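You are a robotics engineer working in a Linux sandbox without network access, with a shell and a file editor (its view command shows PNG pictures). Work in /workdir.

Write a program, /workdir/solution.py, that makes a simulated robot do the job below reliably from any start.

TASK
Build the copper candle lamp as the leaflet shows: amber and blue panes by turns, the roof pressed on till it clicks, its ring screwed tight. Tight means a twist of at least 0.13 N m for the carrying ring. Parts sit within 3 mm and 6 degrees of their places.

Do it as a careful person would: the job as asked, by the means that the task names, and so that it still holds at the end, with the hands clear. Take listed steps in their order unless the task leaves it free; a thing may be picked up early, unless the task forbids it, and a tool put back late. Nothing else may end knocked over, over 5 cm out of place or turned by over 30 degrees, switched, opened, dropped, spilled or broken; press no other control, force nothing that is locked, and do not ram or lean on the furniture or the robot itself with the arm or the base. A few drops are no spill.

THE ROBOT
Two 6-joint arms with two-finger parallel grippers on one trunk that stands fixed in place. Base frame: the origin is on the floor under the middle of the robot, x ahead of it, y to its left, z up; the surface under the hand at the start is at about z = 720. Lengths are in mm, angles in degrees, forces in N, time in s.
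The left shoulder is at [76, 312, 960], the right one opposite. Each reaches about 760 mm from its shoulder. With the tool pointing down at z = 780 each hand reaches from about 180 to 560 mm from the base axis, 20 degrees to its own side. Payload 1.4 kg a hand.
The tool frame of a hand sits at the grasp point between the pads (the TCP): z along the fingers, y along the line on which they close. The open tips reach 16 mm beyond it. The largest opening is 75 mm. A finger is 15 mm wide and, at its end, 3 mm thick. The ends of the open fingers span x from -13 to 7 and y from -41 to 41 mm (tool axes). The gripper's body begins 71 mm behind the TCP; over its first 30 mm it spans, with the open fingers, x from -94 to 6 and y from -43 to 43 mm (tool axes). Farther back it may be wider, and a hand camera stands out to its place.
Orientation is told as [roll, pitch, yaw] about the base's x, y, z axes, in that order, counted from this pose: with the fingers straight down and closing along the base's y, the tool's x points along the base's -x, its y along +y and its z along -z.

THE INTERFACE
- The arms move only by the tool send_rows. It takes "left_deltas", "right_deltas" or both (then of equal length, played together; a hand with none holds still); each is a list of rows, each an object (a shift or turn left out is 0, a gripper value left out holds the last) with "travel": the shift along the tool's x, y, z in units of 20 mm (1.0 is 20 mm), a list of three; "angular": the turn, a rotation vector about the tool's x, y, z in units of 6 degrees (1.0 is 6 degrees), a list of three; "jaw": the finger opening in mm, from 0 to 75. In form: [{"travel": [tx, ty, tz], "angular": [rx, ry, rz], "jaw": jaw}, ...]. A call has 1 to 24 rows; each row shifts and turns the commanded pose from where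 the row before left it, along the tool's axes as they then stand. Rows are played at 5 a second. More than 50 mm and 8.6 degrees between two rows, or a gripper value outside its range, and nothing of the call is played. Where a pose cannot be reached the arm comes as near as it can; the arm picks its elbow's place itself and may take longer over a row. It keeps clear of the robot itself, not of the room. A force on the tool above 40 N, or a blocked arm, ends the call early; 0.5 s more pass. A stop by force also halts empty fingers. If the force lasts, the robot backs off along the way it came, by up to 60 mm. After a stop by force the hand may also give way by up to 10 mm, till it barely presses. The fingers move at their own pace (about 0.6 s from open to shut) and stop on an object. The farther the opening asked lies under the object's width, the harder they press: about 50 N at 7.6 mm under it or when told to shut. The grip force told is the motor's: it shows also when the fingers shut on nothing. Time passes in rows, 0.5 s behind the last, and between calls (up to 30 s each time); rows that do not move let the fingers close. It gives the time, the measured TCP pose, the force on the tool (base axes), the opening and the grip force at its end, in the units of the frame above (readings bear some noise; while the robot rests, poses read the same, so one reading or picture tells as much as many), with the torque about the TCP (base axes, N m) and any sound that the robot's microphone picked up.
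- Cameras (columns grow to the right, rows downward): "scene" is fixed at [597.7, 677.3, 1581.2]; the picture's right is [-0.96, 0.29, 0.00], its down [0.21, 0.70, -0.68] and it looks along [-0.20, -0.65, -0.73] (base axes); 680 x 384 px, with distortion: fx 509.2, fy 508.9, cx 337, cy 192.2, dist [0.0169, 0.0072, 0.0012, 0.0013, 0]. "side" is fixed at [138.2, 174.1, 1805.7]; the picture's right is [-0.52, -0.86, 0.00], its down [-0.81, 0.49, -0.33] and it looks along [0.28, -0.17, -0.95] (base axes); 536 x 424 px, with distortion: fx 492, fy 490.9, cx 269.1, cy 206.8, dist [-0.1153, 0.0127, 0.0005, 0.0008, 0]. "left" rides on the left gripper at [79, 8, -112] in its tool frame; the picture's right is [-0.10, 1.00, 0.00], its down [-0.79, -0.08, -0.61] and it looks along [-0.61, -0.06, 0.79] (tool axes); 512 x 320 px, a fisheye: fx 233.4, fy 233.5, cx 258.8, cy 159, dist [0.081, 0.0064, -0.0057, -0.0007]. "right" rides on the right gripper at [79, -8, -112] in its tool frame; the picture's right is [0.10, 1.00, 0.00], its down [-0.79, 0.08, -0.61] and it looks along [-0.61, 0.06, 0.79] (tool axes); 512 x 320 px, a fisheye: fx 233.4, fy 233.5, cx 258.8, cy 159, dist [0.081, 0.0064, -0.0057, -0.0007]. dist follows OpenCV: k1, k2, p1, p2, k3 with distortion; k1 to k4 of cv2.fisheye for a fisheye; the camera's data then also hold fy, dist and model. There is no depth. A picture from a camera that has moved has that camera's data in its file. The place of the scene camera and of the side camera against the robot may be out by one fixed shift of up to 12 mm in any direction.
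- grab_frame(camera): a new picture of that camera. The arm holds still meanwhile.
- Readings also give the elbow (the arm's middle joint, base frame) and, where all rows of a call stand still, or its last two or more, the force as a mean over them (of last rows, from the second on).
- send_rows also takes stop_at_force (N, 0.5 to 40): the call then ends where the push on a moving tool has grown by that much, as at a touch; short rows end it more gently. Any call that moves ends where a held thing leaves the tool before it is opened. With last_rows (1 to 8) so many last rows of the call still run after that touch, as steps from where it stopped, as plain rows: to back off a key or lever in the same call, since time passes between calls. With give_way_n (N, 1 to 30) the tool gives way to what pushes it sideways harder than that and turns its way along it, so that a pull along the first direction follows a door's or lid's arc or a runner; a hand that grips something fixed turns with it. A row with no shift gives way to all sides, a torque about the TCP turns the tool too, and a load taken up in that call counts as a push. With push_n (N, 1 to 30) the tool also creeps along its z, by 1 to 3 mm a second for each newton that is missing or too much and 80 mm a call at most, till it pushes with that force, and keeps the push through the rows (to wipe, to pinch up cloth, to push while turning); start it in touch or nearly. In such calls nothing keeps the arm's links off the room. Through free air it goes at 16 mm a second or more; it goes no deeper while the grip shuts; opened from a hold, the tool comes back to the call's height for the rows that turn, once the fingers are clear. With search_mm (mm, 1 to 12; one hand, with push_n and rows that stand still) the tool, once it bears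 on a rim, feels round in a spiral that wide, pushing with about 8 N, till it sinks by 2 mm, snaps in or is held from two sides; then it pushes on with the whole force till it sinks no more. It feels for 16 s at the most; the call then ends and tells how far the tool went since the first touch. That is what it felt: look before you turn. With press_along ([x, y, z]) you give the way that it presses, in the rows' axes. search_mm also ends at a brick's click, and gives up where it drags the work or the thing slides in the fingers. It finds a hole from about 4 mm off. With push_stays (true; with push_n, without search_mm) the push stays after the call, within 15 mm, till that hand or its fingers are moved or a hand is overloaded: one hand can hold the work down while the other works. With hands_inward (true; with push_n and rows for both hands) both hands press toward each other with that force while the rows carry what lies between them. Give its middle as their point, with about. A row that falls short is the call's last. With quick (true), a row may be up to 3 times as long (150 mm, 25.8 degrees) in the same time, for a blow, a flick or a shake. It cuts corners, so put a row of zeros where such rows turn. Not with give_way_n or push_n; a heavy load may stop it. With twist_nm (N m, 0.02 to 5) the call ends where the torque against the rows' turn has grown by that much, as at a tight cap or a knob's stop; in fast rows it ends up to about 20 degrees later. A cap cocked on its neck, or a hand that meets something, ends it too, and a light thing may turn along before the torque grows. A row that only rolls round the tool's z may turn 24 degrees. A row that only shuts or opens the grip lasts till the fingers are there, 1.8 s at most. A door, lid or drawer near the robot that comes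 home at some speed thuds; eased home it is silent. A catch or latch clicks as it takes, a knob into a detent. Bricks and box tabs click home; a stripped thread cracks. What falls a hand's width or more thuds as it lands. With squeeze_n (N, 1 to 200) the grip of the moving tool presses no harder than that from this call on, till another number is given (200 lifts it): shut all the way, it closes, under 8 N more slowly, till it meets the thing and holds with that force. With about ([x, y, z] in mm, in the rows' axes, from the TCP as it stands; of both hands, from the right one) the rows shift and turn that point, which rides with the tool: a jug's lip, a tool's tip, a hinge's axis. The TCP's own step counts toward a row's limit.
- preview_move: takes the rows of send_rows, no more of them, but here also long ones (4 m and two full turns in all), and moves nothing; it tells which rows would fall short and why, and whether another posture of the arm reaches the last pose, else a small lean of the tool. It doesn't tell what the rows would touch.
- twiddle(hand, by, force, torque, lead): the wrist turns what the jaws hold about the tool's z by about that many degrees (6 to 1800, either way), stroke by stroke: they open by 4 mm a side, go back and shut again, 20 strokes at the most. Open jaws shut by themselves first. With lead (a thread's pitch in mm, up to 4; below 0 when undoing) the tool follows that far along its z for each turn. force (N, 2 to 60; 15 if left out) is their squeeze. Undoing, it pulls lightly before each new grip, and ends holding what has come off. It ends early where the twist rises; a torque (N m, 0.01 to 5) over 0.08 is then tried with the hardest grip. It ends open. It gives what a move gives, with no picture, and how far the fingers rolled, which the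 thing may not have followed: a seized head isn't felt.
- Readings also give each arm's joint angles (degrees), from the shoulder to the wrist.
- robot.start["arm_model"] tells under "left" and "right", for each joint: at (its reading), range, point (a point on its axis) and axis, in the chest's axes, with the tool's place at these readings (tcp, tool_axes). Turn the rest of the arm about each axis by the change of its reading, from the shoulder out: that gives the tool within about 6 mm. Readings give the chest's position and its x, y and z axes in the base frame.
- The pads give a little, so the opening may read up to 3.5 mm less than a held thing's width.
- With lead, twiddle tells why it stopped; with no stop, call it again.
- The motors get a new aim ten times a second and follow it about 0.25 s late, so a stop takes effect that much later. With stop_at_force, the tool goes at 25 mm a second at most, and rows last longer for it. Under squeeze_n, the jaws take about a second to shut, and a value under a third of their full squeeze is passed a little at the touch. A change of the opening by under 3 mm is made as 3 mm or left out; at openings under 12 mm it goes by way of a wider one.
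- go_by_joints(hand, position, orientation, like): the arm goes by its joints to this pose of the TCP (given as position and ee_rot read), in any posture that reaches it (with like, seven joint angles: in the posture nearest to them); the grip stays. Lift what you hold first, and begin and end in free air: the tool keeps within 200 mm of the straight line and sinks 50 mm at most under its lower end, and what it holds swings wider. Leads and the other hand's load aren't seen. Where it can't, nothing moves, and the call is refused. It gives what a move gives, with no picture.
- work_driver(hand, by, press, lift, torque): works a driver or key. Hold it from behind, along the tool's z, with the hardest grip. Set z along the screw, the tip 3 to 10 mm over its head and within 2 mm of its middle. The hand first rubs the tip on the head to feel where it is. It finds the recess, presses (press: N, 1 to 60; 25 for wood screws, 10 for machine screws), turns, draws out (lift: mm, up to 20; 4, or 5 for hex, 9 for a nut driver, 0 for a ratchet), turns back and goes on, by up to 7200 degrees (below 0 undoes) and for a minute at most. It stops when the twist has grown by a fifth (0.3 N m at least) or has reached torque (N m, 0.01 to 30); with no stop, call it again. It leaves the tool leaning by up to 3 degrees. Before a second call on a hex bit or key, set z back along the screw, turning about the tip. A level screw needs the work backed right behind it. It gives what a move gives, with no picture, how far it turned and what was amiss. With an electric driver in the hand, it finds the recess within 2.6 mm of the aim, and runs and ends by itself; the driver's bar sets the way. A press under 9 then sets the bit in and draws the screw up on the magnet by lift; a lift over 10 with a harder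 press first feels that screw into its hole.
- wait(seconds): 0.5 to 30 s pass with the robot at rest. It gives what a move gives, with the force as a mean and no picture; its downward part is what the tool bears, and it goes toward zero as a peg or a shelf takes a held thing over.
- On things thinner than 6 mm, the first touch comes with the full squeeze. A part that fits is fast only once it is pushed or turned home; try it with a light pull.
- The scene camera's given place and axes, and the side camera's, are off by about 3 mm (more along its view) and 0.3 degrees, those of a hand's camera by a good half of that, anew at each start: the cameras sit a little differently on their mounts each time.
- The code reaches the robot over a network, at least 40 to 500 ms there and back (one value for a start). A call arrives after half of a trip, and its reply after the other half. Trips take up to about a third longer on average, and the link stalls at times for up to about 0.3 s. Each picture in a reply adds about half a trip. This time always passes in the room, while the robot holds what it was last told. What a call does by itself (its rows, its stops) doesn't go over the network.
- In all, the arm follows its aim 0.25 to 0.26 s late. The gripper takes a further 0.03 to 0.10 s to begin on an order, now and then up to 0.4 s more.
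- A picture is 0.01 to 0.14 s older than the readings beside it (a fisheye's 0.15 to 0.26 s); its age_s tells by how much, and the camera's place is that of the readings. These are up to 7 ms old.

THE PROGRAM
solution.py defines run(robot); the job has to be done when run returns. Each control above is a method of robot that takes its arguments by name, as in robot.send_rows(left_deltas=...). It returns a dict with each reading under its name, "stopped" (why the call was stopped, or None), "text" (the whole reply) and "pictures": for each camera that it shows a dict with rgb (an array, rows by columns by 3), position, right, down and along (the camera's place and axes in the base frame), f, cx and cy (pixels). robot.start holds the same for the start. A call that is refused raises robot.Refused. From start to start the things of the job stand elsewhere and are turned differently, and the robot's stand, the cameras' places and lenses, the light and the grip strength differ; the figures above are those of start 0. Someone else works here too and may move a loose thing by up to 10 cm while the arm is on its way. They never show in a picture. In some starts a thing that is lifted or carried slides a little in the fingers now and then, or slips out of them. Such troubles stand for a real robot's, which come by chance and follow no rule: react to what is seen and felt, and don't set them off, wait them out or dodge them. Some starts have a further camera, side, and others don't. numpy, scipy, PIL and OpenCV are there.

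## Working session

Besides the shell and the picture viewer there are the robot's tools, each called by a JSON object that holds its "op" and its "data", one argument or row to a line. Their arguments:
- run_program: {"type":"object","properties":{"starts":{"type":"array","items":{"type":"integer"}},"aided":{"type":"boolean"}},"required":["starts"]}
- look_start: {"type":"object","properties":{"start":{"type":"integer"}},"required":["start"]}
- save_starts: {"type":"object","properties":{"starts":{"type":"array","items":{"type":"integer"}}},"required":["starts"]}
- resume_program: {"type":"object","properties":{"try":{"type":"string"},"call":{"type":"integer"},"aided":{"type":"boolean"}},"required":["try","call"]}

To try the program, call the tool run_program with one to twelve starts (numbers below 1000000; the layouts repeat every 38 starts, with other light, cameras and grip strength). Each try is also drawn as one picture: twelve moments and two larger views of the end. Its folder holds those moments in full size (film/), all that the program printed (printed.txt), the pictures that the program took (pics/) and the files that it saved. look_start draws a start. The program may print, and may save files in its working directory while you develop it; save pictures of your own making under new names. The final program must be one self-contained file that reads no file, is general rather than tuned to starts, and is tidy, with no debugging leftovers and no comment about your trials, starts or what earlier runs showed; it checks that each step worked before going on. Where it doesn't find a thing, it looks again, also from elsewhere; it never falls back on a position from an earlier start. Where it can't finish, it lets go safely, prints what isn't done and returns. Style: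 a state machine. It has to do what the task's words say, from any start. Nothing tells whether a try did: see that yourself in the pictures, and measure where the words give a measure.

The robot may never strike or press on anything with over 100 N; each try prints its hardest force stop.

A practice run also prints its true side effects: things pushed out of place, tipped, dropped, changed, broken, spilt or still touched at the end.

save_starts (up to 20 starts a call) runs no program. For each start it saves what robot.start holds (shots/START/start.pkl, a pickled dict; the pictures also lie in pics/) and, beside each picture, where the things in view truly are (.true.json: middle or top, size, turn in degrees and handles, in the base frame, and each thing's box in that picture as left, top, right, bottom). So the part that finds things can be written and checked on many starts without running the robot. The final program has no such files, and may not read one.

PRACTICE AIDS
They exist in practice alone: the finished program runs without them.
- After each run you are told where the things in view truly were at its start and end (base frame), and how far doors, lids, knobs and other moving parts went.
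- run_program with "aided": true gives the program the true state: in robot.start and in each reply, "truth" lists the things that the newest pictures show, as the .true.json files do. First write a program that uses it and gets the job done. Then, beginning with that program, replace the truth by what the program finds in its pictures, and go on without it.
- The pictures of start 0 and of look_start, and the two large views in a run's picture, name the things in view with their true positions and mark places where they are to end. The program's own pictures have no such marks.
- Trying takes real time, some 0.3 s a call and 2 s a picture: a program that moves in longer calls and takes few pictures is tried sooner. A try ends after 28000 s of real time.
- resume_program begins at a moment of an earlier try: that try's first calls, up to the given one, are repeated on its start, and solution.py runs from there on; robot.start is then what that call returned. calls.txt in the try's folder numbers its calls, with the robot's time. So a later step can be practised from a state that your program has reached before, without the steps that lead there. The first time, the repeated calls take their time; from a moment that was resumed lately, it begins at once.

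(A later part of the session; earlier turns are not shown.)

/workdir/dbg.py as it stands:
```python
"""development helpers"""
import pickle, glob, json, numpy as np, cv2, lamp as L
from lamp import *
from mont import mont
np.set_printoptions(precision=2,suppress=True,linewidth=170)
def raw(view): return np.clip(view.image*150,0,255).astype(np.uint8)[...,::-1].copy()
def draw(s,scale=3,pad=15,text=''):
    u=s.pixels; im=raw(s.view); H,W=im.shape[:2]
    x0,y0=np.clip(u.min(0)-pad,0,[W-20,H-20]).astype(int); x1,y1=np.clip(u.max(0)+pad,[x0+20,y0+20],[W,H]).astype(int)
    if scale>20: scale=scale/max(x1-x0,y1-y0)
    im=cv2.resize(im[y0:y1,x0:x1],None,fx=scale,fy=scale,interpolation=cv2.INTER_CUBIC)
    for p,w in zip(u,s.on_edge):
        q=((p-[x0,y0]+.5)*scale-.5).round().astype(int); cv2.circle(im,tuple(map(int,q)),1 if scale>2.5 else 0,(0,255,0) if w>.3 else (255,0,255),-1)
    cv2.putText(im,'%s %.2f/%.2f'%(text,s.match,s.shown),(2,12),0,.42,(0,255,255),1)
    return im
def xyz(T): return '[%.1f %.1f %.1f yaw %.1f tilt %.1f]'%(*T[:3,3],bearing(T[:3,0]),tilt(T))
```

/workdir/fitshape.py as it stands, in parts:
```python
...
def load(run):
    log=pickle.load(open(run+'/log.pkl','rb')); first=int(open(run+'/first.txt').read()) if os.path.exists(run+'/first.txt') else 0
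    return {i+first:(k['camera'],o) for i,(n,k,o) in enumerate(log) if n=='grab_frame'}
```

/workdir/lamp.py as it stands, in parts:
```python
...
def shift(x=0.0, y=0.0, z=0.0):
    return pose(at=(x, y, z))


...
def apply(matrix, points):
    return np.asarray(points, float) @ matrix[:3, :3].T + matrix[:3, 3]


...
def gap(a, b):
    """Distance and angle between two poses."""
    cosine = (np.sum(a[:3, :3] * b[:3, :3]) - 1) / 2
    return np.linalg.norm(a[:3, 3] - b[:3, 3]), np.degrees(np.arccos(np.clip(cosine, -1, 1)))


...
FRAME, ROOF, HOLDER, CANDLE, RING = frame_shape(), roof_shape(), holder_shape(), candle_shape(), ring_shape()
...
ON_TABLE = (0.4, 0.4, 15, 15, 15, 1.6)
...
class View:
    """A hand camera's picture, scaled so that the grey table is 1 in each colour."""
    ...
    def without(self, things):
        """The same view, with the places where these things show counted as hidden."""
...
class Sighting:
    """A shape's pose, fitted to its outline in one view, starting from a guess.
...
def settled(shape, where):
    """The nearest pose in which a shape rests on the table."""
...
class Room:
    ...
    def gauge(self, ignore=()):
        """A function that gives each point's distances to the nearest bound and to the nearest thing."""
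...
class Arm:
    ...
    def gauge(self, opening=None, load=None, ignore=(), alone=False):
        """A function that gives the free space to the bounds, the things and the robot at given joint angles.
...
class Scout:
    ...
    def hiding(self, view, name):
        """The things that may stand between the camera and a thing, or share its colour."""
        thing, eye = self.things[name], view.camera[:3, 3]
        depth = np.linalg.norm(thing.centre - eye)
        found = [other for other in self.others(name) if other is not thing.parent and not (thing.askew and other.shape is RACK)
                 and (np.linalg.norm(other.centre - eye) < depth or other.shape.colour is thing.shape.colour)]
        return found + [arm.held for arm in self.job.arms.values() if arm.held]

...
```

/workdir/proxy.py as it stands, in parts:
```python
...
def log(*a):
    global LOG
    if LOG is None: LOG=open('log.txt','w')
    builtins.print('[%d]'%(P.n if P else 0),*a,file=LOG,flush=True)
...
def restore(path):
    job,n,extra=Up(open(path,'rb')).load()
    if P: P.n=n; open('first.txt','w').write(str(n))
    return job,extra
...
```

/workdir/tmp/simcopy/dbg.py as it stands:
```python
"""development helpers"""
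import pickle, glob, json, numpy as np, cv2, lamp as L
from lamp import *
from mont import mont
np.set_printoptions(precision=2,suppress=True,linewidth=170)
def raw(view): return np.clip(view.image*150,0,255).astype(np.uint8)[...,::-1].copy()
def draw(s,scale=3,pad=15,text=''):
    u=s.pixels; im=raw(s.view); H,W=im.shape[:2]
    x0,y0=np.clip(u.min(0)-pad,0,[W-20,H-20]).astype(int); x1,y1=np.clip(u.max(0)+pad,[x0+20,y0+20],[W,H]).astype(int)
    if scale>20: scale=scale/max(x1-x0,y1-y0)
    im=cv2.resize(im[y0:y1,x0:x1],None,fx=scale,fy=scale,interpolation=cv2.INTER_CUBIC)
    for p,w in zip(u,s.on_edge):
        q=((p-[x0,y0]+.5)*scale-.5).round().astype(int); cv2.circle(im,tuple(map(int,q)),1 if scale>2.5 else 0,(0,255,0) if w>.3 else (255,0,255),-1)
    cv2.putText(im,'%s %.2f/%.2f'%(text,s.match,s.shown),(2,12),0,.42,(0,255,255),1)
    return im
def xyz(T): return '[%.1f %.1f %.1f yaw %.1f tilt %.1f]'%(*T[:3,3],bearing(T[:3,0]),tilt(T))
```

```bash
cd /workdir; cat src/b_*.py; cat src/d_*.py | sed -n 1,400p
```

```text
# ---------------------------------------------------------------- colours

def hue_saturation_value(image):
    return cv2.split(cv2.cvtColor(np.ascontiguousarray(image, np.float32), cv2.COLOR_RGB2HSV))


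def copper(image):
    hue, saturation, value = hue_saturation_value(image)
    hue = wrap(hue)
    return ramp(hue, -8, 2) * ramp(hue, 29, 23) * ramp(saturation, 0.2, 0.4) * ramp(value, 0.05, 0.12)


def brass(image):
    hue, saturation, value = hue_saturation_value(image)
    return ramp(hue, 26, 34) * ramp(hue, 62, 54) * ramp(saturation, 0.3, 0.55) * ramp(value, 0.05, 0.12)


def wax(image):
    red, green, blue_ = np.moveaxis(image, -1, 0) + 0.02
    yellow = np.log((red + 2 * green) / (3 * blue_))
    likeness = ramp(yellow, 0.015, 0.1) + ramp(green, 1.06, 1.25) * ramp(yellow, -0.02, 0.03)
    return np.minimum(likeness, 1) * ramp(yellow, 0.36, 0.26) * ramp(green, 0.5, 0.65) * ramp(red / green, 1.3, 1.2)


def wax_or_white(image):
    _, saturation, value = hue_saturation_value(image)
    return 0.6 * wax(image) + 0.4 * ramp(saturation, 0.4, 0.25) * ramp(value, 0.4, 1.3)


def warmth(image):
    return np.log((image[..., 0] + 0.03) / (image[..., 2] + 0.03))


def amber(image):
    """A pane is deep yellow while it stands and pale orange when it lies."""
    warm = warmth(image)
    yellow = warmth(image[..., [1, 1, 2]]) / np.maximum(warm, 0.1)
    pale = ramp(warm, 0.22, 0.34) * ramp(yellow, 0.4, 0.48) * ramp(yellow, 0.7, 0.6) * ramp(image[..., 0], 0.65, 0.85)
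    return np.maximum(ramp(warm, 0.48, 0.72) * ramp(yellow, 0.49, 0.58), pale)


def blue(image):
    return ramp(warmth(image), -0.1, -0.45)


def yellowish(image):
    return ramp(image[..., 1] - image[..., 2], -0.6, 0.6) * 2


def bluish(image):
    return -yellowish(image)


def gripper_black(image):
    _, saturation, value = hue_saturation_value(image)
    return ramp(value, 0.62, 0.45) * np.maximum(ramp(saturation, 0.4, 0.3), ramp(value, 0.12, 0.05))


EDGE_COLOURS = {wax: wax_or_white, amber: yellowish, blue: bluish}


# ---------------------------------------------------------------- shapes of the parts

def disc(radius, z, corners=24):
    angles = np.arange(corners) * 2 * np.pi / corners
    return np.c_[radius * np.cos(angles), radius * np.sin(angles), np.full(corners, z)]


def lathed(*profile):
    return np.vstack([disc(radius, z) for radius, z in profile])


def hexagonal(*profile):
    return np.vstack([disc(apothem / np.cos(np.pi / 6), z, 6) for apothem, z in profile])


def lattice(xs, ys, zs):
    return np.array(list(itertools.product(xs, ys, zs)), float)


def cylinder(radius, low, high, x=0.0, y=0.0):
    return [x, y, (low + high) / 2, 0, 0, (high - low) / 2, radius]


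def block(xs, ys, zs):
    return [*np.mean([xs, ys, zs], axis=1), *np.ptp([xs, ys, zs], axis=1) / 2, 0]


def solid_distances(local, solids):
    """Signed distances of points (solid, point, xyz) to boxes with rounded upright edges."""
    beyond = np.abs(local - solids[:, None, :3]) - solids[:, None, 3:6]
    x, y, z = beyond[..., 0], beyond[..., 1], beyond[..., 2]
    flat = np.hypot(np.maximum(x, 0), np.maximum(y, 0)) + np.minimum(np.maximum(x, y), 0) - solids[:, None, 6]
    return np.hypot(np.maximum(flat, 0), np.maximum(z, 0)) + np.minimum(np.maximum(flat, z), 0)


class Shape:
    """A part as convex pieces (for its outline) and as solids (for keeping clear of it).

    rests are the ways in which it can lie on the table, each with its period in yaw.
    core are points inside it; halo are points in the free air beside it.
    """

    def __init__(self, colour, pieces, solids, rests=(), core=(UP,), halo=(UP,)):
        self.colour, self.pieces, self.solids, self.rests = colour, pieces, np.array(solids, float), rests
        self.edge_colour, self.any_edge = EDGE_COLOURS.get(colour, colour), 0.4 if colour is wax else 0
        self.core, self.halo = np.vstack(core), np.vstack(halo)
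        corners = np.vstack(pieces)
        self.centre = (corners.min(0) + corners.max(0)) / 2
        self.height = corners[:, 2].max()
        self.hull = corners[np.unique(np.round(corners / 6), axis=0, return_index=True)[1]]


POST_RADIUS, POST_TOP, SLOT_APOTHEM, FLOOR_HEIGHT = 60.4, 119.7, 53.6, 20.0
HOLDER_HEIGHT, CANDLE_HEIGHT, KNOB_TOP, STUD_TOP = 46.0, 56.0, 82.6, 91.0
EYE_CENTRE, EYE_RADIUS, EYE_WIRE, COLLAR_HEIGHT = 30.2, 16.1, 2.9, 11.6
PANE_WIDTH, PANE_HEIGHT, RACK_FLOOR, RACK_TOP = 53.0, 98.0, 8.0, 24.0
HOLDER_SEAT, CANDLE_SEAT, PANE_SEAT, ROOF_SEAT, RING_SEAT, THREAD_START = 13.0, 41.0, 20.0, 111.0, 195.0, 198.0
STANDING = np.eye(4)
PANE_FLIP, CANDLE_FLIP = (turn_about((0, 0, height / 2), (180, 0, 0)) for height in (PANE_HEIGHT, CANDLE_HEIGHT))


def frame_shape():
    section = [(66.5, 0), (61.2, 9.2), (54.2, 5.2), (54.2, -5.2), (61.2, -9.2)]
    post = np.array([(x, y, z) for x, y in section for z in (5, POST_TOP)])
    pieces = [hexagonal((68, 0), (68, 3.8), (58.5, 16)), hexagonal((55.7, 1), (55.7, 32))]
    pieces += [apply(turn(z=60 * k), post) for k in range(6)]
    solids = [cylinder(76, 0, 12), cylinder(65, 0, 32)]
    solids += [cylinder(9, 0, POST_TOP, x, y) for x, y, _ in disc(POST_RADIUS, 0, 6)]
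    core = [disc(POST_RADIUS, z, 6) for z in (48, 72, 96, 112)] + [disc(60, 8, 12), disc(25, 16, 6)]
    halo = [disc(92, 0, 18)] + [apply(turn(z=30), disc(64, z, 6)) for z in (96, 112)]
    return Shape(copper, pieces, solids, [(STANDING, 60)], core, halo)


def roof_shape():
    pieces = [hexagonal((60.6, 0), (60.6, 10)), hexagonal((69, 9.5), (69, 10.7), (46.7, 22.7)),
              hexagonal((46.7, 10), (46.7, 34.5), (34, 51.1), (7.8, 65.1)), lathed((13.8, 50), (13.8, KNOB_TOP))]
    solids = [cylinder(78, 0, 14), cylinder(62, 0, 24), cylinder(51, 0, 42), cylinder(35, 0, 56),
              cylinder(14, 0, KNOB_TOP), cylinder(3, 0, STUD_TOP)]
    core = [disc(70, 10, 6), disc(58, 16, 12), disc(40, 32, 6), disc(20, 48, 6), disc(4, 72, 3)]
    halo = [apply(turn(z=30), disc(79, 10, 6)), disc(90, 10, 18)]
    return Shape(copper, pieces, solids, [(STANDING, 60)], core, halo)


def holder_shape():
    pieces = [lathed((19, 0), (19, 7), (6.5, 13)), lathed((6.5, 7), (6.5, 25)), lathed((15, 23.5), (15, HOLDER_HEIGHT))]
    lying = shift(z=19) @ turn(x=96)
    core = [disc(13, 4, 6), disc(10, 28, 4), disc(11, 40, 6)]
    return Shape(brass, pieces, [cylinder(19, 0, 12), cylinder(15, 0, HOLDER_HEIGHT)], [(STANDING, 1), (lying, 360)],
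                 core, [disc(30, 0, 10), disc(26, 44, 10), disc(1, 60, 2)])


def candle_shape():
    lying = shift(z=11) @ turn(x=90)
    core = [disc(5, z, 4) for z in (8, 24, 40, 50, 55)]
    halo = [disc(20, z, 8) for z in (0, 28, 56)] + [disc(1, 76, 2)]
    return Shape(wax, [lathed((11, 0), (11, CANDLE_HEIGHT))], [cylinder(11, 0, 61)], [(STANDING, 1), (lying, 180)], core, halo)


def ring_shape():
    def circle(radius, corners):
        return apply(shift(z=EYE_CENTRE) @ turn(x=90), disc(radius, 0, corners))

    wire = apply(shift(x=EYE_RADIUS) @ turn(x=90), disc(EYE_WIRE, 0, 10))
    link = np.vstack([wire, apply(turn(z=20), wire)])
    pieces = [lathed((10.7, 0), (10.7, COLLAR_HEIGHT))]
    pieces += [apply(shift(z=EYE_CENTRE) @ turn(x=90) @ turn(z=20 * k), link) for k in range(18)]
    solids = [cylinder(11, 0, COLLAR_HEIGHT), block((-19, 19), (-3, 3), (COLLAR_HEIGHT, 50))]
    lying = shift(z=13) @ turn(x=102.5)
    core = [circle(EYE_RADIUS, 12), disc(6, 3, 4), disc(6, 9, 4)]
    halo = [circle(5, 6), circle(27, 12)[:7], lattice((-19, 19), (0,), (0, 6)), lattice((-6, 6), (0,), (-10,))]
    return Shape(brass, pieces, solids, [(lying, 360), (STANDING, 180)], core, halo)


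def pane_shape(colour):
    half = PANE_WIDTH / 2
    sheet = lattice((-1.5, 1.5), (-half, half), (0, PANE_HEIGHT))
    lying = shift(z=1.5) @ turn(y=90)
    core = [lattice((0,), (-23, 0, 23), (4, 26, 49, 72, 94))]
    halo = [lattice((0,), (-31, 31), (4, 26, 49, 72, 94)), lattice((0,), (-23, 0, 23), (-5, 103))]
    shape = Shape(colour, [sheet], [block((-1.5, 1.5), (-half, half), (0, PANE_HEIGHT))], [(lying, 180)], core, halo)
    shape.hull = lattice((0,), np.linspace(-half, half, 5), np.linspace(0, PANE_HEIGHT, 6))
    return shape


FRAME, ROOF, HOLDER, CANDLE, RING = frame_shape(), roof_shape(), holder_shape(), candle_shape(), ring_shape()
ROOFED_FRAME = Shape(copper, FRAME.pieces + [piece + ROOF_SEAT * UP for piece in ROOF.pieces],
                     np.vstack([FRAME.solids, ROOF.solids + np.eye(7)[2] * ROOF_SEAT]), FRAME.rests,
                     [FRAME.core, ROOF.core + ROOF_SEAT * UP], [disc(92, 0, 18), ROOF.halo + ROOF_SEAT * UP])
CUP_RIM = Shape(brass, [disc(15, HOLDER_HEIGHT, 36)], [])
PANE = {"amber": pane_shape(amber), "blue": pane_shape(blue)}
RACK = Shape(None, [lattice((-70, 70), (-85, 85), (0, RACK_TOP))], [block((-70, 70), (-85, 85), (0, RACK_TOP))])
RACK_SLOTS = {f"{colour} pane {row + 2}": shift(50 * row, 43 * side * (1 if row else -1), RACK_FLOOR)
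              for colour, side in (("amber", -1), ("blue", 1)) for row in (-1, 0, 1)}


def racked_shape(colour, slots=(STANDING,)):
    """What shows of panes over the rack's top; the rack itself is recognised by the blue panes in it."""
    sheet = lattice((-1.5, 1.5), (-PANE_WIDTH / 2, PANE_WIDTH / 2), (RACK_TOP - RACK_FLOOR, PANE_HEIGHT))
    core = lattice((0,), (-21, 0, 21), (24, 48, 72, 90))
    halo = np.vstack([lattice((0,), (-33, 33), (24, 48, 72, 90)), lattice((0,), (-21, 0, 21), (106,))])
    pieces, cores, halos = ([apply(slot, points) for slot in slots] for points in (sheet, core, halo))
    return Shape(colour, pieces, [], [(STANDING, 360)], cores, halos)


SHAPES = {"frame": FRAME, "roof": ROOF, "holder": HOLDER, "candle": CANDLE, "ring": RING, "rack": RACK,
          **{name: PANE[name.split()[0]] for name in RACK_SLOTS}}


# ---------------------------------------------------------------- keeping clear

FINGER_EDGE = [(16, -8), (8, -15), (0, -22), (-10, -30), (-20, -40), (-30, -52), (-40, -70), (-50, -94)]
FINGER = np.array([(x, y, z) for z, back in FINGER_EDGE for y in (0, 3 + 0.28 * (16 - z))
                   for x in np.linspace(back, 6, int((6 - back) / 11) + 2)])
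HAND_BODY = np.vstack([np.c_[lattice(np.linspace(-78, -10, 4), np.linspace(-30, 30, 4), (-80,)), np.full(16, 18)],
                       [(-44, 0, -115, 32), (-44, 0, -145, 32), (10, 0, -110, 22), (45, 0, -115, 22),
                        (80, -10, -120, 24), (80, 10, -120, 24)]])
PAD, TIP = np.array([-3.0, 0.0, 7.0]), np.array([-1.0, 0.0, 16.0])
OPEN = 75.0
TRAIL = 2.0
WRIST_GUARD = 27.0
TRUNK = [block((-500, 160), (-450, 450), (850, 895)), block((-500, 130), (-450, 450), (0, 895))]
BODY_GUARD = [block((-500, 176), (-450, 450), (850, 900))] + [cylinder(70, 900, 1040, x, y) for x, y, _ in SHOULDER.values()]


def hand_spheres(tool, opening, load=None):
    """Centres and radii of spheres that cover a hand and its load."""
    finger = FINGER + [0, opening / 2, 0]
    bare = np.vstack([finger, finger * [1, -1, 1]] + ([apply(load.place, load.shape.hull)] if load else []))
    return apply(tool, np.vstack([HAND_BODY[:, :3], bare])), np.r_[HAND_BODY[:, 3], np.zeros(len(bare))]


def spheres_apart(one, other):
    """The gap between two sets of spheres; all but the fingers are to keep some room to spare."""
    sizes = one[1][:, None] + other[1]
    return (cdist(one[0], other[0]) - sizes - 12 * (sizes > 0)).min()


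def solids_gauge(groups):
    """A function that gives each point's distance to the nearest of some (pose, solids) groups."""
    frames = np.array([inverse(where) for where, solids in groups for _ in solids])
    solids = np.vstack([solids for _, solids in groups])
    turns, shifts = frames[:, :3, :3].transpose(0, 2, 1), frames[:, None, :3, 3]
    return lambda points: solid_distances(points @ turns + shifts, solids).min(0)


def settled(shape, where):
    """The nearest pose in which a shape rests on the table."""
    rests = [rest @ turn(z=yaw) for rest, _ in shape.rests for yaw in (0, 180)]
    rest = max(rests, key=lambda rest: rest[2, :3] @ where[2, :3])
    turned = (where @ inverse(rest))[:2, :2]
    level = turn(z=np.degrees(np.arctan2(turned[1, 0] - turned[0, 1], turned.trace()))) @ rest
    return shift(*(apply(where, shape.centre) - apply(level, shape.centre))[:2], TABLE) @ level


class Thing:
    """A shape at a place, which counts from the thing that it sits in, if any."""

    def __init__(self, shape, place, parent=None):
        self.shape, self.place, self.parent = shape, place, parent

    @property
    def pose(self):
        return self.parent.pose @ self.place if self.parent else self.place

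    @pose.setter
    def pose(self, where):
        self.place = inverse(self.parent.pose) @ where if self.parent else where

    @property
    def centre(self):
        return apply(self.pose, self.shape.centre)

    @property
    def askew(self):
        """A pane that stands in no slot may have come to rest in any way."""
        return self.shape in PANE.values() and self.parent is None

    @property
    def lying(self):
        return tilt(self.pose) > 20


class Room:
    """What is known to stand on the table, and the bounds of the space that is known to be free."""

    def __init__(self):
        self.things, self.missing = {}, set()
        self.right, self.left, self.front, self.back = -305.0, 400.0, 360.0, 560.0
        self.top = TABLE + POST_TOP + 10

    def add(self, name, thing):
        """Records a thing as it was laid out, with the table free round it."""
        self.things[name] = thing
        self.widen(np.inf)

    def widen(self, step):
        """Moves the bounds out, by a step at most, toward leaving each thing its room; tells whether they moved."""
        before = self.right, self.left, self.back
        outline = np.vstack([apply(thing.pose, thing.shape.hull) for thing in self.things.values()])
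        right = min(outline[:, 1].min() - 15, *(thing.centre[1] - 85 for thing in self.things.values()))
        self.right = np.clip(right, self.right - step, self.right)
        self.left = np.clip(outline[:, 1].max() + 80, self.left, self.left + step)
        self.back = max(self.back, outline[:, 0].max(), *(thing.centre[0] + 42 for thing in self.things.values() if thing.askew))
        return not np.allclose(before, (self.right, self.left, self.back), atol=1)

    def gauge(self, ignore=()):
        """A function that gives each point's distances to the nearest bound and to the nearest thing."""
        sides = [block((170, 2000), (-2000, self.right), (0, 2000)), block((180, 2000), (self.left, 2000), (0, TABLE + 160))]
        table = [] if "table" in ignore else [block((170, 2000), (-2000, 2000), (0, self.top))]
        leaflet = shift(self.back, 0, TABLE) @ turn(y=33), [block((0, 500), (-2000, 2000), (-50, 340))]
        things = [(thing.pose, thing.shape.solids) for name, thing in self.things.items() if name not in ignore]
        gauges = solids_gauge([(np.eye(4), sides + table), leaflet]), solids_gauge([(np.eye(4), TRUNK), *things])
        return lambda points: np.array([distances(points) for distances in gauges])


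class Arm:
    """One arm, commanded in calibrated poses.

    The first joint has play: play is how far its motor stands ahead of the arm, lead how far it is aimed ahead.
    mishaps are the poses at which something went wrong lately.
    """

    def __init__(self, job, side):
        self.job, self.side = job, side
        self.held = self.held_name = self.held_width = None
        self.play = self.lead = 0.0
        self.aim_joints, self.mishaps = self.joints, []

    def reading(self, name):
        return self.job.reply[f"{self.side}_{name}"]

    @property
    def joints(self):
        joints = solve_joints(self.side, read_pose(self.job.reply, self.side))
        joints[0] -= self.play
        return joints

    @property
    def pose(self):
        return self.job.calibration.tool(self.side, self.joints)

    @property
    def aim(self):
        return self.job.calibration.tool(self.side, self.aim_joints)

    @property
    def other(self):
        return self.job.arms["left" if self.side == "right" else "right"]

    def joints_for(self, tool):
        return self.job.calibration.joints_for(self.side, tool)

    def margin(self, *tools):
        return min(joint_margin(self.joints_for(tool)) for tool in tools)

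    def spheres(self, joints, opening, load=None):
        """Centres and radii of spheres that cover the arm, its hand and the load."""
        links, tool = arm_chain(self.side, joints + self.job.calibration.errors(self.side)[:6] + sag(joints))
        links = np.vstack([np.linspace(links[0], links[1], 5)[2:], np.linspace(links[1], links[2], 8)[1:], links[3:]])
        centres, radii = hand_spheres(tool, opening, load)
        return np.vstack([links, centres]), np.r_[np.full(len(links), 34.0), radii]

    def gauge(self, opening=None, load=None, ignore=(), alone=False):
        """A function that gives the free space to the bounds, the things and the robot at given joint angles.

        Alone, the other arm is parked.
        The robot keeps its wrists well apart and its hands off its body, so these count with more room.
        """
        opening = self.reading("opening") if opening is None else opening
        distances, guard, other = self.job.room.gauge(ignore), solids_gauge([(np.eye(4), BODY_GUARD)]), self.other
        centres, radii = other.spheres(other.joints_for(other.parking) if alone else other.joints, OPEN, other.held)
        keep = (radii > 0) | (np.arange(len(radii)) % 5 == 0)
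        centres, radii = centres[keep], radii[keep]
        hand, hand_sizes = hand_spheres(np.eye(4), opening)

        def free_space(joints):
            points, sizes = self.spheres(joints, opening, load)
            to_arm = cdist(points, centres) - radii - sizes[:, None] - 15
            to_wrists = to_arm - WRIST_GUARD * (radii > 30) - WRIST_GUARD * (sizes > 30)[:, None]
            to_body = guard(apply(forward(self.side, joints), hand)) - hand_sizes
            return np.r_[(distances(points) - sizes).min(1), min(to_arm.min(), max(min(to_wrists.min(), to_body.min()), 0))]
        return free_space

    def shuns(self, tool):
        """How near a pose is to that of a mishap, from 0 to 1."""
        return max((ramp(sum(gap(tool, mishap)), 45, 15) for mishap in self.mishaps), default=0)

    # -- moving

    def resume(self):
        """Lets the next move count from where the arm is instead of where it was aimed."""
        self.aim_joints, self.lead = self.joints, self.play

    def follow(self, path, **options):
        """Plays a list of joint angles, one row each; returns why it stopped, if it did."""
        for first in range(0, len(path), 24):
            motors = [self.aim_joints + np.eye(6)[0] * self.lead]
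            for joints in path[first:first + 24]:
                if abs(joints[0] - self.aim_joints[0]) > 0.01:
                    self.lead = np.copysign(HEADING_PLAY, joints[0] - self.aim_joints[0])
                self.aim_joints = joints
                motors.append(joints + np.eye(6)[0] * self.lead)
            tools = [forward(self.side, joints) for joints in motors]
            steps = [inverse(a) @ b for a, b in zip(tools, tools[1:])]
            rows = [{"travel": list(step[:3, 3] / 20), "angular": list(turn_vector(step) / 6)} for step in steps]
            stopped = self.send(rows, [joints[0] for joints in motors], **options)
            if stopped:
                return stopped
        return None

    def send(self, rows, headings=(), **options):
        heading, self.play = self.joints[0], 0.0
        self.job.reply = self.job.robot.send_rows(**{self.side + "_deltas": rows}, **options)
        self.job.sounds.update(re.findall("[a-z]+", self.job.reply.get("heard") or ""))
        stopped = self.job.reply["stopped"] or next((key for key in self.job.reply if "out of reach" in key), None)
        motor = self.joints[0]
        for passed in [] if stopped else [each for each in headings if abs(each - motor) > 0.5]:
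            heading = np.clip(heading, passed - HEADING_PLAY, passed + HEADING_PLAY)
        self.play = np.clip(motor - heading, -HEADING_PLAY, HEADING_PLAY)
        if stopped:
            self.resume()
            self.other.resume()
        self.check_hold()
        return stopped

    def glide(self, *goals, speed=60.0, spin=25.0, rest=0, **options):
        """Moves on straight lines from the last aim through the goals."""
        path, last = [], self.aim
        for goal in goals:
            length, angle = gap(last, goal)
            count = int(np.ceil(max(5 * length / speed, 5 * angle / spin, 1)))
            path += [self.joints_for(between(last, goal, (k + 1) / count)) for k in range(count)]
            last = goal
        if min(joint_margin(joints) for joints in path) < min(0, joint_margin(self.aim_joints)) - 1.5:
            raise Trouble(f"the {self.side} arm can't reach along its line")
        return self.follow(path + path[-1:] * rest, **options)

    def stretch(self, a, b, step, angle):
        """Joint angles from a to b, with the hand's points at most a step apart."""
        ends = [forward(self.side, a + share * (b - a)) for share in np.linspace(0, 1, 7)]
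        length, turned = np.max([gap(p, q) for p, q in zip(ends, ends[1:])], axis=0) * 6.3
        count = int(np.ceil(max(length / step, turned / angle, 1)))
        return [a + (b - a) * (k + 1) / count for k in range(count)]

    def route(self, goal, free_space, wanted):
        """Corner points (joint angles) of a free way to the goal: straight, or up and over; None if there is none."""
        start, end = self.joints, self.joints_for(goal)
        ends = [(forward(self.side, joints), free_space(joints) - 1.5) for joints in (start, end)]
        shunned, verdicts = max(0.3, self.shuns(self.pose), self.shuns(goal)) + 0.1, {}

        def free(joints):
            tool = forward(self.side, joints)
            needed = np.min([room + 0.1 * max(sum(gap(tool, at)) - 15, 0) for at, room in ends], axis=0)
            return np.all(free_space(joints) >= np.minimum(needed, wanted)) and self.shuns(tool) < shunned

        def passable(a, b):
            key = (tuple(a), tuple(b))
            if key not in verdicts:
                steps = self.stretch(a, b, 10, 4)
                verdicts[key] = all(free(joints) for joints in steps[::4] + steps)
            return verdicts[key]

        def corners(joints):
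            tool = forward(self.side, joints)
            inward = unit((SHOULDER[self.side] - tool[:3, 3]) * [1, 1, 0])
            moves = [up * UP + back * inward + aside * np.cross(UP, inward) for up in (30, 70, 120, 180, 240)
                     for back in (0, 40, 90, 150) for aside in (0, -70, 70)]
            found = [solve_joints(self.side, shift(*move) @ tool) for move in moves]
            return [joints] + [each for each in found if joint_margin(each) > 1.5]

        def length(way):
            return sum(np.linalg.norm((b - a) * [1, 1, 1, 0.5, 0.5, 0.3]) + 3 * np.any(a != b) for a, b in zip(way, way[1:]))

        if passable(start, end):
            return [start, end]
        ways = sorted(([start, a, b, end] for a in corners(start) for b in corners(end)), key=length)
        neutral = np.array([-25.0 * np.sign(SHOULDER[self.side][1]), 0, 85, 70, 0, 0])
        ways = ways[:600] + [[start, a, neutral, b, end] for _, a, b, _ in ways[:600]]
        for way in ways:
            legs = list(zip(way, way[1:]))
            if all(passable(a, b) for a, b in legs[:1] + legs[:0:-1]):
                return way
        return None

    def travel(self, *goals, exactly=True):
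        """Goes to the first of some poses to which there is a free way.

        Unless it has to get there exactly, it may stay where the robot holds it back from its other arm or its body.
        """
        free_space = self.gauge(load=self.held)
        way = next(filter(None, (self.route(goal, free_space, wanted) for wanted in (22, 10) for goal in goals)), None)
        if way is None:
            raise Trouble(f"the {self.side} arm finds no free way")
        step, angle = (22, 6) if self.held else (32, 7.5)
        path = [joints for a, b in zip(way, way[1:]) for joints in self.stretch(a, b, step, angle)]
        self.resume()
        if self.follow(path + path[-1:]) and (exactly or self.job.reply["stopped"]):
            raise Trouble(f"the {self.side} arm was stopped on its way")

    @property
    def parking(self):
        """Where the hand is out of the other's way, as far out as the room allows."""
        at = np.array([290, 370 if self.side == "left" else max(self.job.room.right + 80, -350), 1030])
        return tool_pose(at, bearing(at - SHOULDER[self.side]), 10)

    @property
    def parked(self):
        return gap(self.pose, self.parking)[0] < 25

    def park(self):
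        if not self.parked:
            self.travel(self.parking)

    def press(self, force, rows=2, **options):
        """Pushes straight down; with search_mm it feels round for the way in."""
        self.send([{}] * rows, push_n=force, press_along=list(-self.pose[2, :3]), **options)
        self.resume()

    def lift_off(self, height=25):
        """Rises from what the hand has pressed on; only in free air does it show where the arm is aimed."""
        self.glide(shift(z=height) @ self.aim, rest=1)
        self.resume()

    def nudge(self, move, speed=45.0):
        """Makes a move (base frame); a short one counts from the aim, which friction holds a little off the hand."""
        short = max(gap(move @ self.pose, self.pose)[0], gap(self.aim, self.pose)[0]) < 10
        goal = between(self.aim, move @ self.aim, 0.7) if short else shift(z=-TRAIL) @ move @ self.pose
        if self.glide(goal, speed=speed, rest=2):
            raise Trouble(f"the {self.side} arm was stopped")

    def twist(self, axis, angle, step, **options):
        """Turns clockwise about an upright axis while pressing lightly down; tells how far it went."""
        self.resume()
        start = self.pose
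        path = [self.joints_for(turn_about(axis, (0, 0, -each)) @ start) for each in np.arange(step, angle + 0.1, step)]
        self.follow(path, push_n=4, press_along=list(-start[2, :3]), **options)
        self.resume()
        return -turn_vector(self.pose @ inverse(start))[2]

    # -- gripping

    def jaws(self, opening, squeeze=200):
        self.send([{"jaw": float(opening)}], squeeze_n=squeeze)
        return self.reading("opening")

    def close_on(self, handling):
        """Shuts the fingers; tells whether they stopped at the part's width."""
        return -min(5, handling.width / 2) < self.jaws(0, handling.squeeze) - handling.width < 3

    def hold(self, name, where):
        """Records a part as held; the fingers have brought its axis to their middle."""
        place = inverse(self.pose) @ where
        on_axis = apply(place, apply(inverse(place), PAD) * UP)
        self.held = Thing(SHAPES[name], shift(y=-on_axis[1]) @ place, self)
        self.held_name, self.held_width = name, self.reading("opening")

    def release(self, by=10):
        self.held = self.held_name = None
        self.jaws(min(self.reading("opening") + by, OPEN))
        self.resume()

    def check_hold(self):
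        """Notices a part that has left the fingers, and records it as missing below the hand."""
        if self.held and self.reading("opening") < max(self.held_width - 6, self.held_width / 2):
            name, room = self.held_name, self.job.room
            room.things[name] = Thing(self.held.shape, settled(self.held.shape, self.held.pose))
            room.missing.add(name)
            self.held = self.held_name = None
            raise Trouble(f"the {name} has slipped out of the fingers")

    # -- looking

    def look(self):
        picture = self.job.robot.grab_frame(camera=self.side)["pictures"][self.side]
        return View(self.side, picture, self.job.calibration, self.play)

    @property
    def eye(self):
        """The camera's place in the tool's frame."""
        return self.job.calibration.mount(self.side)[:3, 3]

    def viewpoints(self, target, distance, leans=(0, 10, 20, 30, 40), asides=(0,)):
        """Free poses from which the camera sees a point past the fingertips, in the picture's middle or aside."""
        free_space, line = self.gauge(load=self.held), bearing(target - SHOULDER[self.side])
        tools = [tool_pose(target, line + yaw, lean) @ shift(*-self.eye - distance * unit(np.array([-0.35, aside, 0.937])))
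                 for yaw, lean, aside in itertools.product(range(-90, 91, 15), leans, asides)]
        return [tool for tool in tools
                if self.margin(tool) > 3 and free_space(self.joints_for(tool)).min() > 20 and not self.shuns(tool)]
```

```bash
cd /workdir; cat > tmp/cnull.py <<'EOF'
import sys,glob,re,os; sys.path.insert(0,'/workdir')
from proxy import *
import proxy; proxy.LOG=open('/dev/null','w')
rng=np.random.default_rng(0)
real=[];null=[]
for run in sorted(glob.glob('/workdir/runs/0[4-8]*_start*')):
    if not os.path.exists(run+'/log.pkl') or os.path.exists(run+'/first.txt') or int(run.split('/')[-1][:3])<46: continue
    txt=open(run+'/log.txt').read().split('\n')
    try: log_=pickle.load(open(run+'/log.pkl','rb'))
    except Exception as e: continue
    for i,l in enumerate(txt):
        m=re.match(r'\[(\d+)\] STATE pick .* candle (left|right)',l)
        if not m: continue
        n=int(m[1]); sp=run+'/snap_choose%d.pkl'%n
        if not os.path.exists(sp): continue
        try: j,_=restore(sp)
        except Exception as e: continue
        calls=[]
        for l2 in txt[i+1:]:
            if 'STATE' in l2: break
            m2=re.match(r'\[(\d+)\]   see candle (\S+)/(\S+) \[(\S+) (\S+) ',l2)
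            if m2: calls.append((int(m2[1]),float(m2[2]),float(m2[4]),float(m2[5])))
        if not calls: continue
        c=calls[0][0]; name,k,o=log_[c]
        v=View(k['camera'],o['pictures'][k['camera']],j.calibration); th=j.things['candle']
        v=v.without(j.scout.hiding(v,'candle'))
        g=settled(CANDLE,th.pose); s=Sighting(v,CANDLE,g,ON_TABLE,(9,6,4,3,2,2))
        real.append((round(s.match,2),round(s.support),round(gap(s.pose,g)[0],1),run.split('/')[-1],c,[x[1] for x in calls]))
        for t in range(14):
            a=rng.uniform(0,6.3); d=rng.uniform(35,70); gg=shift(d*np.cos(a),d*np.sin(a),0)@g
            if gg[0,3]<j.room.front+15: continue
            if j.room.gauge(('candle',))(apply(gg,CANDLE.centre)[None])[1,0]<14: continue
            q=Sighting(v,CANDLE,gg,ON_TABLE,(9,6,4,3,2,2))
            if q.support>14: null.append((round(q.match,2),round(gap(q.pose,gg)[0],1),run.split('/')[-1],c,round(d)))
            else: null.append((0,0,'',0,0))
real.sort(); print(len(real)); [print(r) for r in real[:22]]
null.sort(reverse=True); print(len(null),[ (t,sum(n[0]>t for n in null), sum(n[0]>t and n[1]<8 for n in null)) for t in (0.2,0.25,0.3,0.35,0.4,0.45)]); [print(r) for r in null[:15]]
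EOF
python tmp/cnull.py
```

```text
51
(np.float32(0.3), 20, np.float64(3.0), '079_start14', 90, [0.3])
(np.float32(0.34), 24, np.float64(2.3), '080_start21', 99, [0.34])
(np.float32(0.38), 26, np.float64(3.2), '079_start14', 104, [0.38])
(np.float32(0.38), 27, np.float64(2.5), '079_start17', 85, [0.4])
(np.float32(0.4), 26, np.float64(0.7), '080_start21', 121, [0.39])
(np.float32(0.42), 28, np.float64(7.0), '080_start21', 77, [0.42])
(np.float32(0.43), 28, np.float64(1.6), '063_start158', 68, [0.45, 0.67, 0.64, 0.58])
(np.float32(0.43), 31, np.float64(4.0), '080_start21', 141, [0.44])
(np.float32(0.47), 31, np.float64(1.6), '080_start19', 92, [0.47, 0.68, 0.67, 0.7])
(np.float32(0.48), 31, np.float64(6.0), '078_start0', 96, [0.47, 0.59, 0.76])
(np.float32(0.49), 35, np.float64(1.3), '069_start175', 79, [0.48, 0.74, 0.76, 0.72, 0.54])
(np.float32(0.51), 32, np.float64(1.3), '078_start5', 107, [0.51, 0.75, 0.61, 0.74])
(np.float32(0.52), 37, np.float64(6.1), '080_start26', 146, [0.52, 0.7, 0.75, 0.67, 0.59, 0.64])
(np.float32(0.54), 36, np.float64(3.9), '079_start13', 90, [0.54, 0.75, 0.76])
(np.float32(0.54), 38, np.float64(2.4), '079_start17', 99, [0.55, 0.73, 0.73, 0.68])
(np.float32(0.54), 38, np.float64(5.7), '080_start23', 76, [0.54, 0.69, 0.8, 0.72, 0.85])
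(np.float32(0.55), 36, np.float64(5.4), '079_start16', 77, [0.54, 0.77, 0.81, 0.76, 0.72])
(np.float32(0.56), 37, np.float64(5.8), '078_start5', 84, [0.58, 0.65, 0.6])
(np.float32(0.56), 39, np.float64(5.2), '079_start9', 82, [0.56, 0.73, 0.75])
(np.float32(0.57), 39, np.float64(2.7), '080_start27', 130, [0.57, 0.72, 0.78])
(np.float32(0.59), 39, np.float64(5.1), '069_start157', 80, [0.55, 0.6, 0.52])
(np.float32(0.59), 41, np.float64(3.3), '070_start176', 83, [0.6, 0.6, 0.63, 0.66])
582 [(0.2, np.int64(25), np.int64(16)), (0.25, np.int64(15), np.int64(9)), (0.3, np.int64(10), np.int64(5)), (0.35, np.int64(4), np.int64(2)), (0.4, np.int64(0), np.int64(0)), (0.45, np.int64(0), np.int64(0))]
(np.float32(0.39), np.float64(21.2), '078_start7', 92, 38)
(np.float32(0.38), np.float64(6.5), '078_start4', 82, 39)
(np.float32(0.37), np.float64(10.3), '080_start21', 155, 46)
(np.float32(0.37), np.float64(3.6), '078_start4', 82, 38)
(np.float32(0.35), np.float64(8.0), '063_start146', 82, 36)
(np.float32(0.34), np.float64(4.2), '078_start7', 92, 47)
(np.float32(0.33), np.float64(3.2), '078_start7', 92, 45)
(np.float32(0.32), np.float64(18.4), '080_start21', 155, 39)
(np.float32(0.32), np.float64(11.7), '079_start15', 79, 57)
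(np.float32(0.32), np.float64(4.4), '069_start171', 99, 39)
(np.float32(0.29), np.float64(3.3), '070_start176', 83, 38)
(np.float32(0.28), np.float64(6.2), '080_start18', 69, 37)
(np.float32(0.28), np.float64(2.0), '080_start26', 176, 52)
(np.float32(0.27), np.float64(13.9), '080_start24', 73, 36)
(np.float32(0.26), np.float64(2.7), '080_start25', 95, 70)
```

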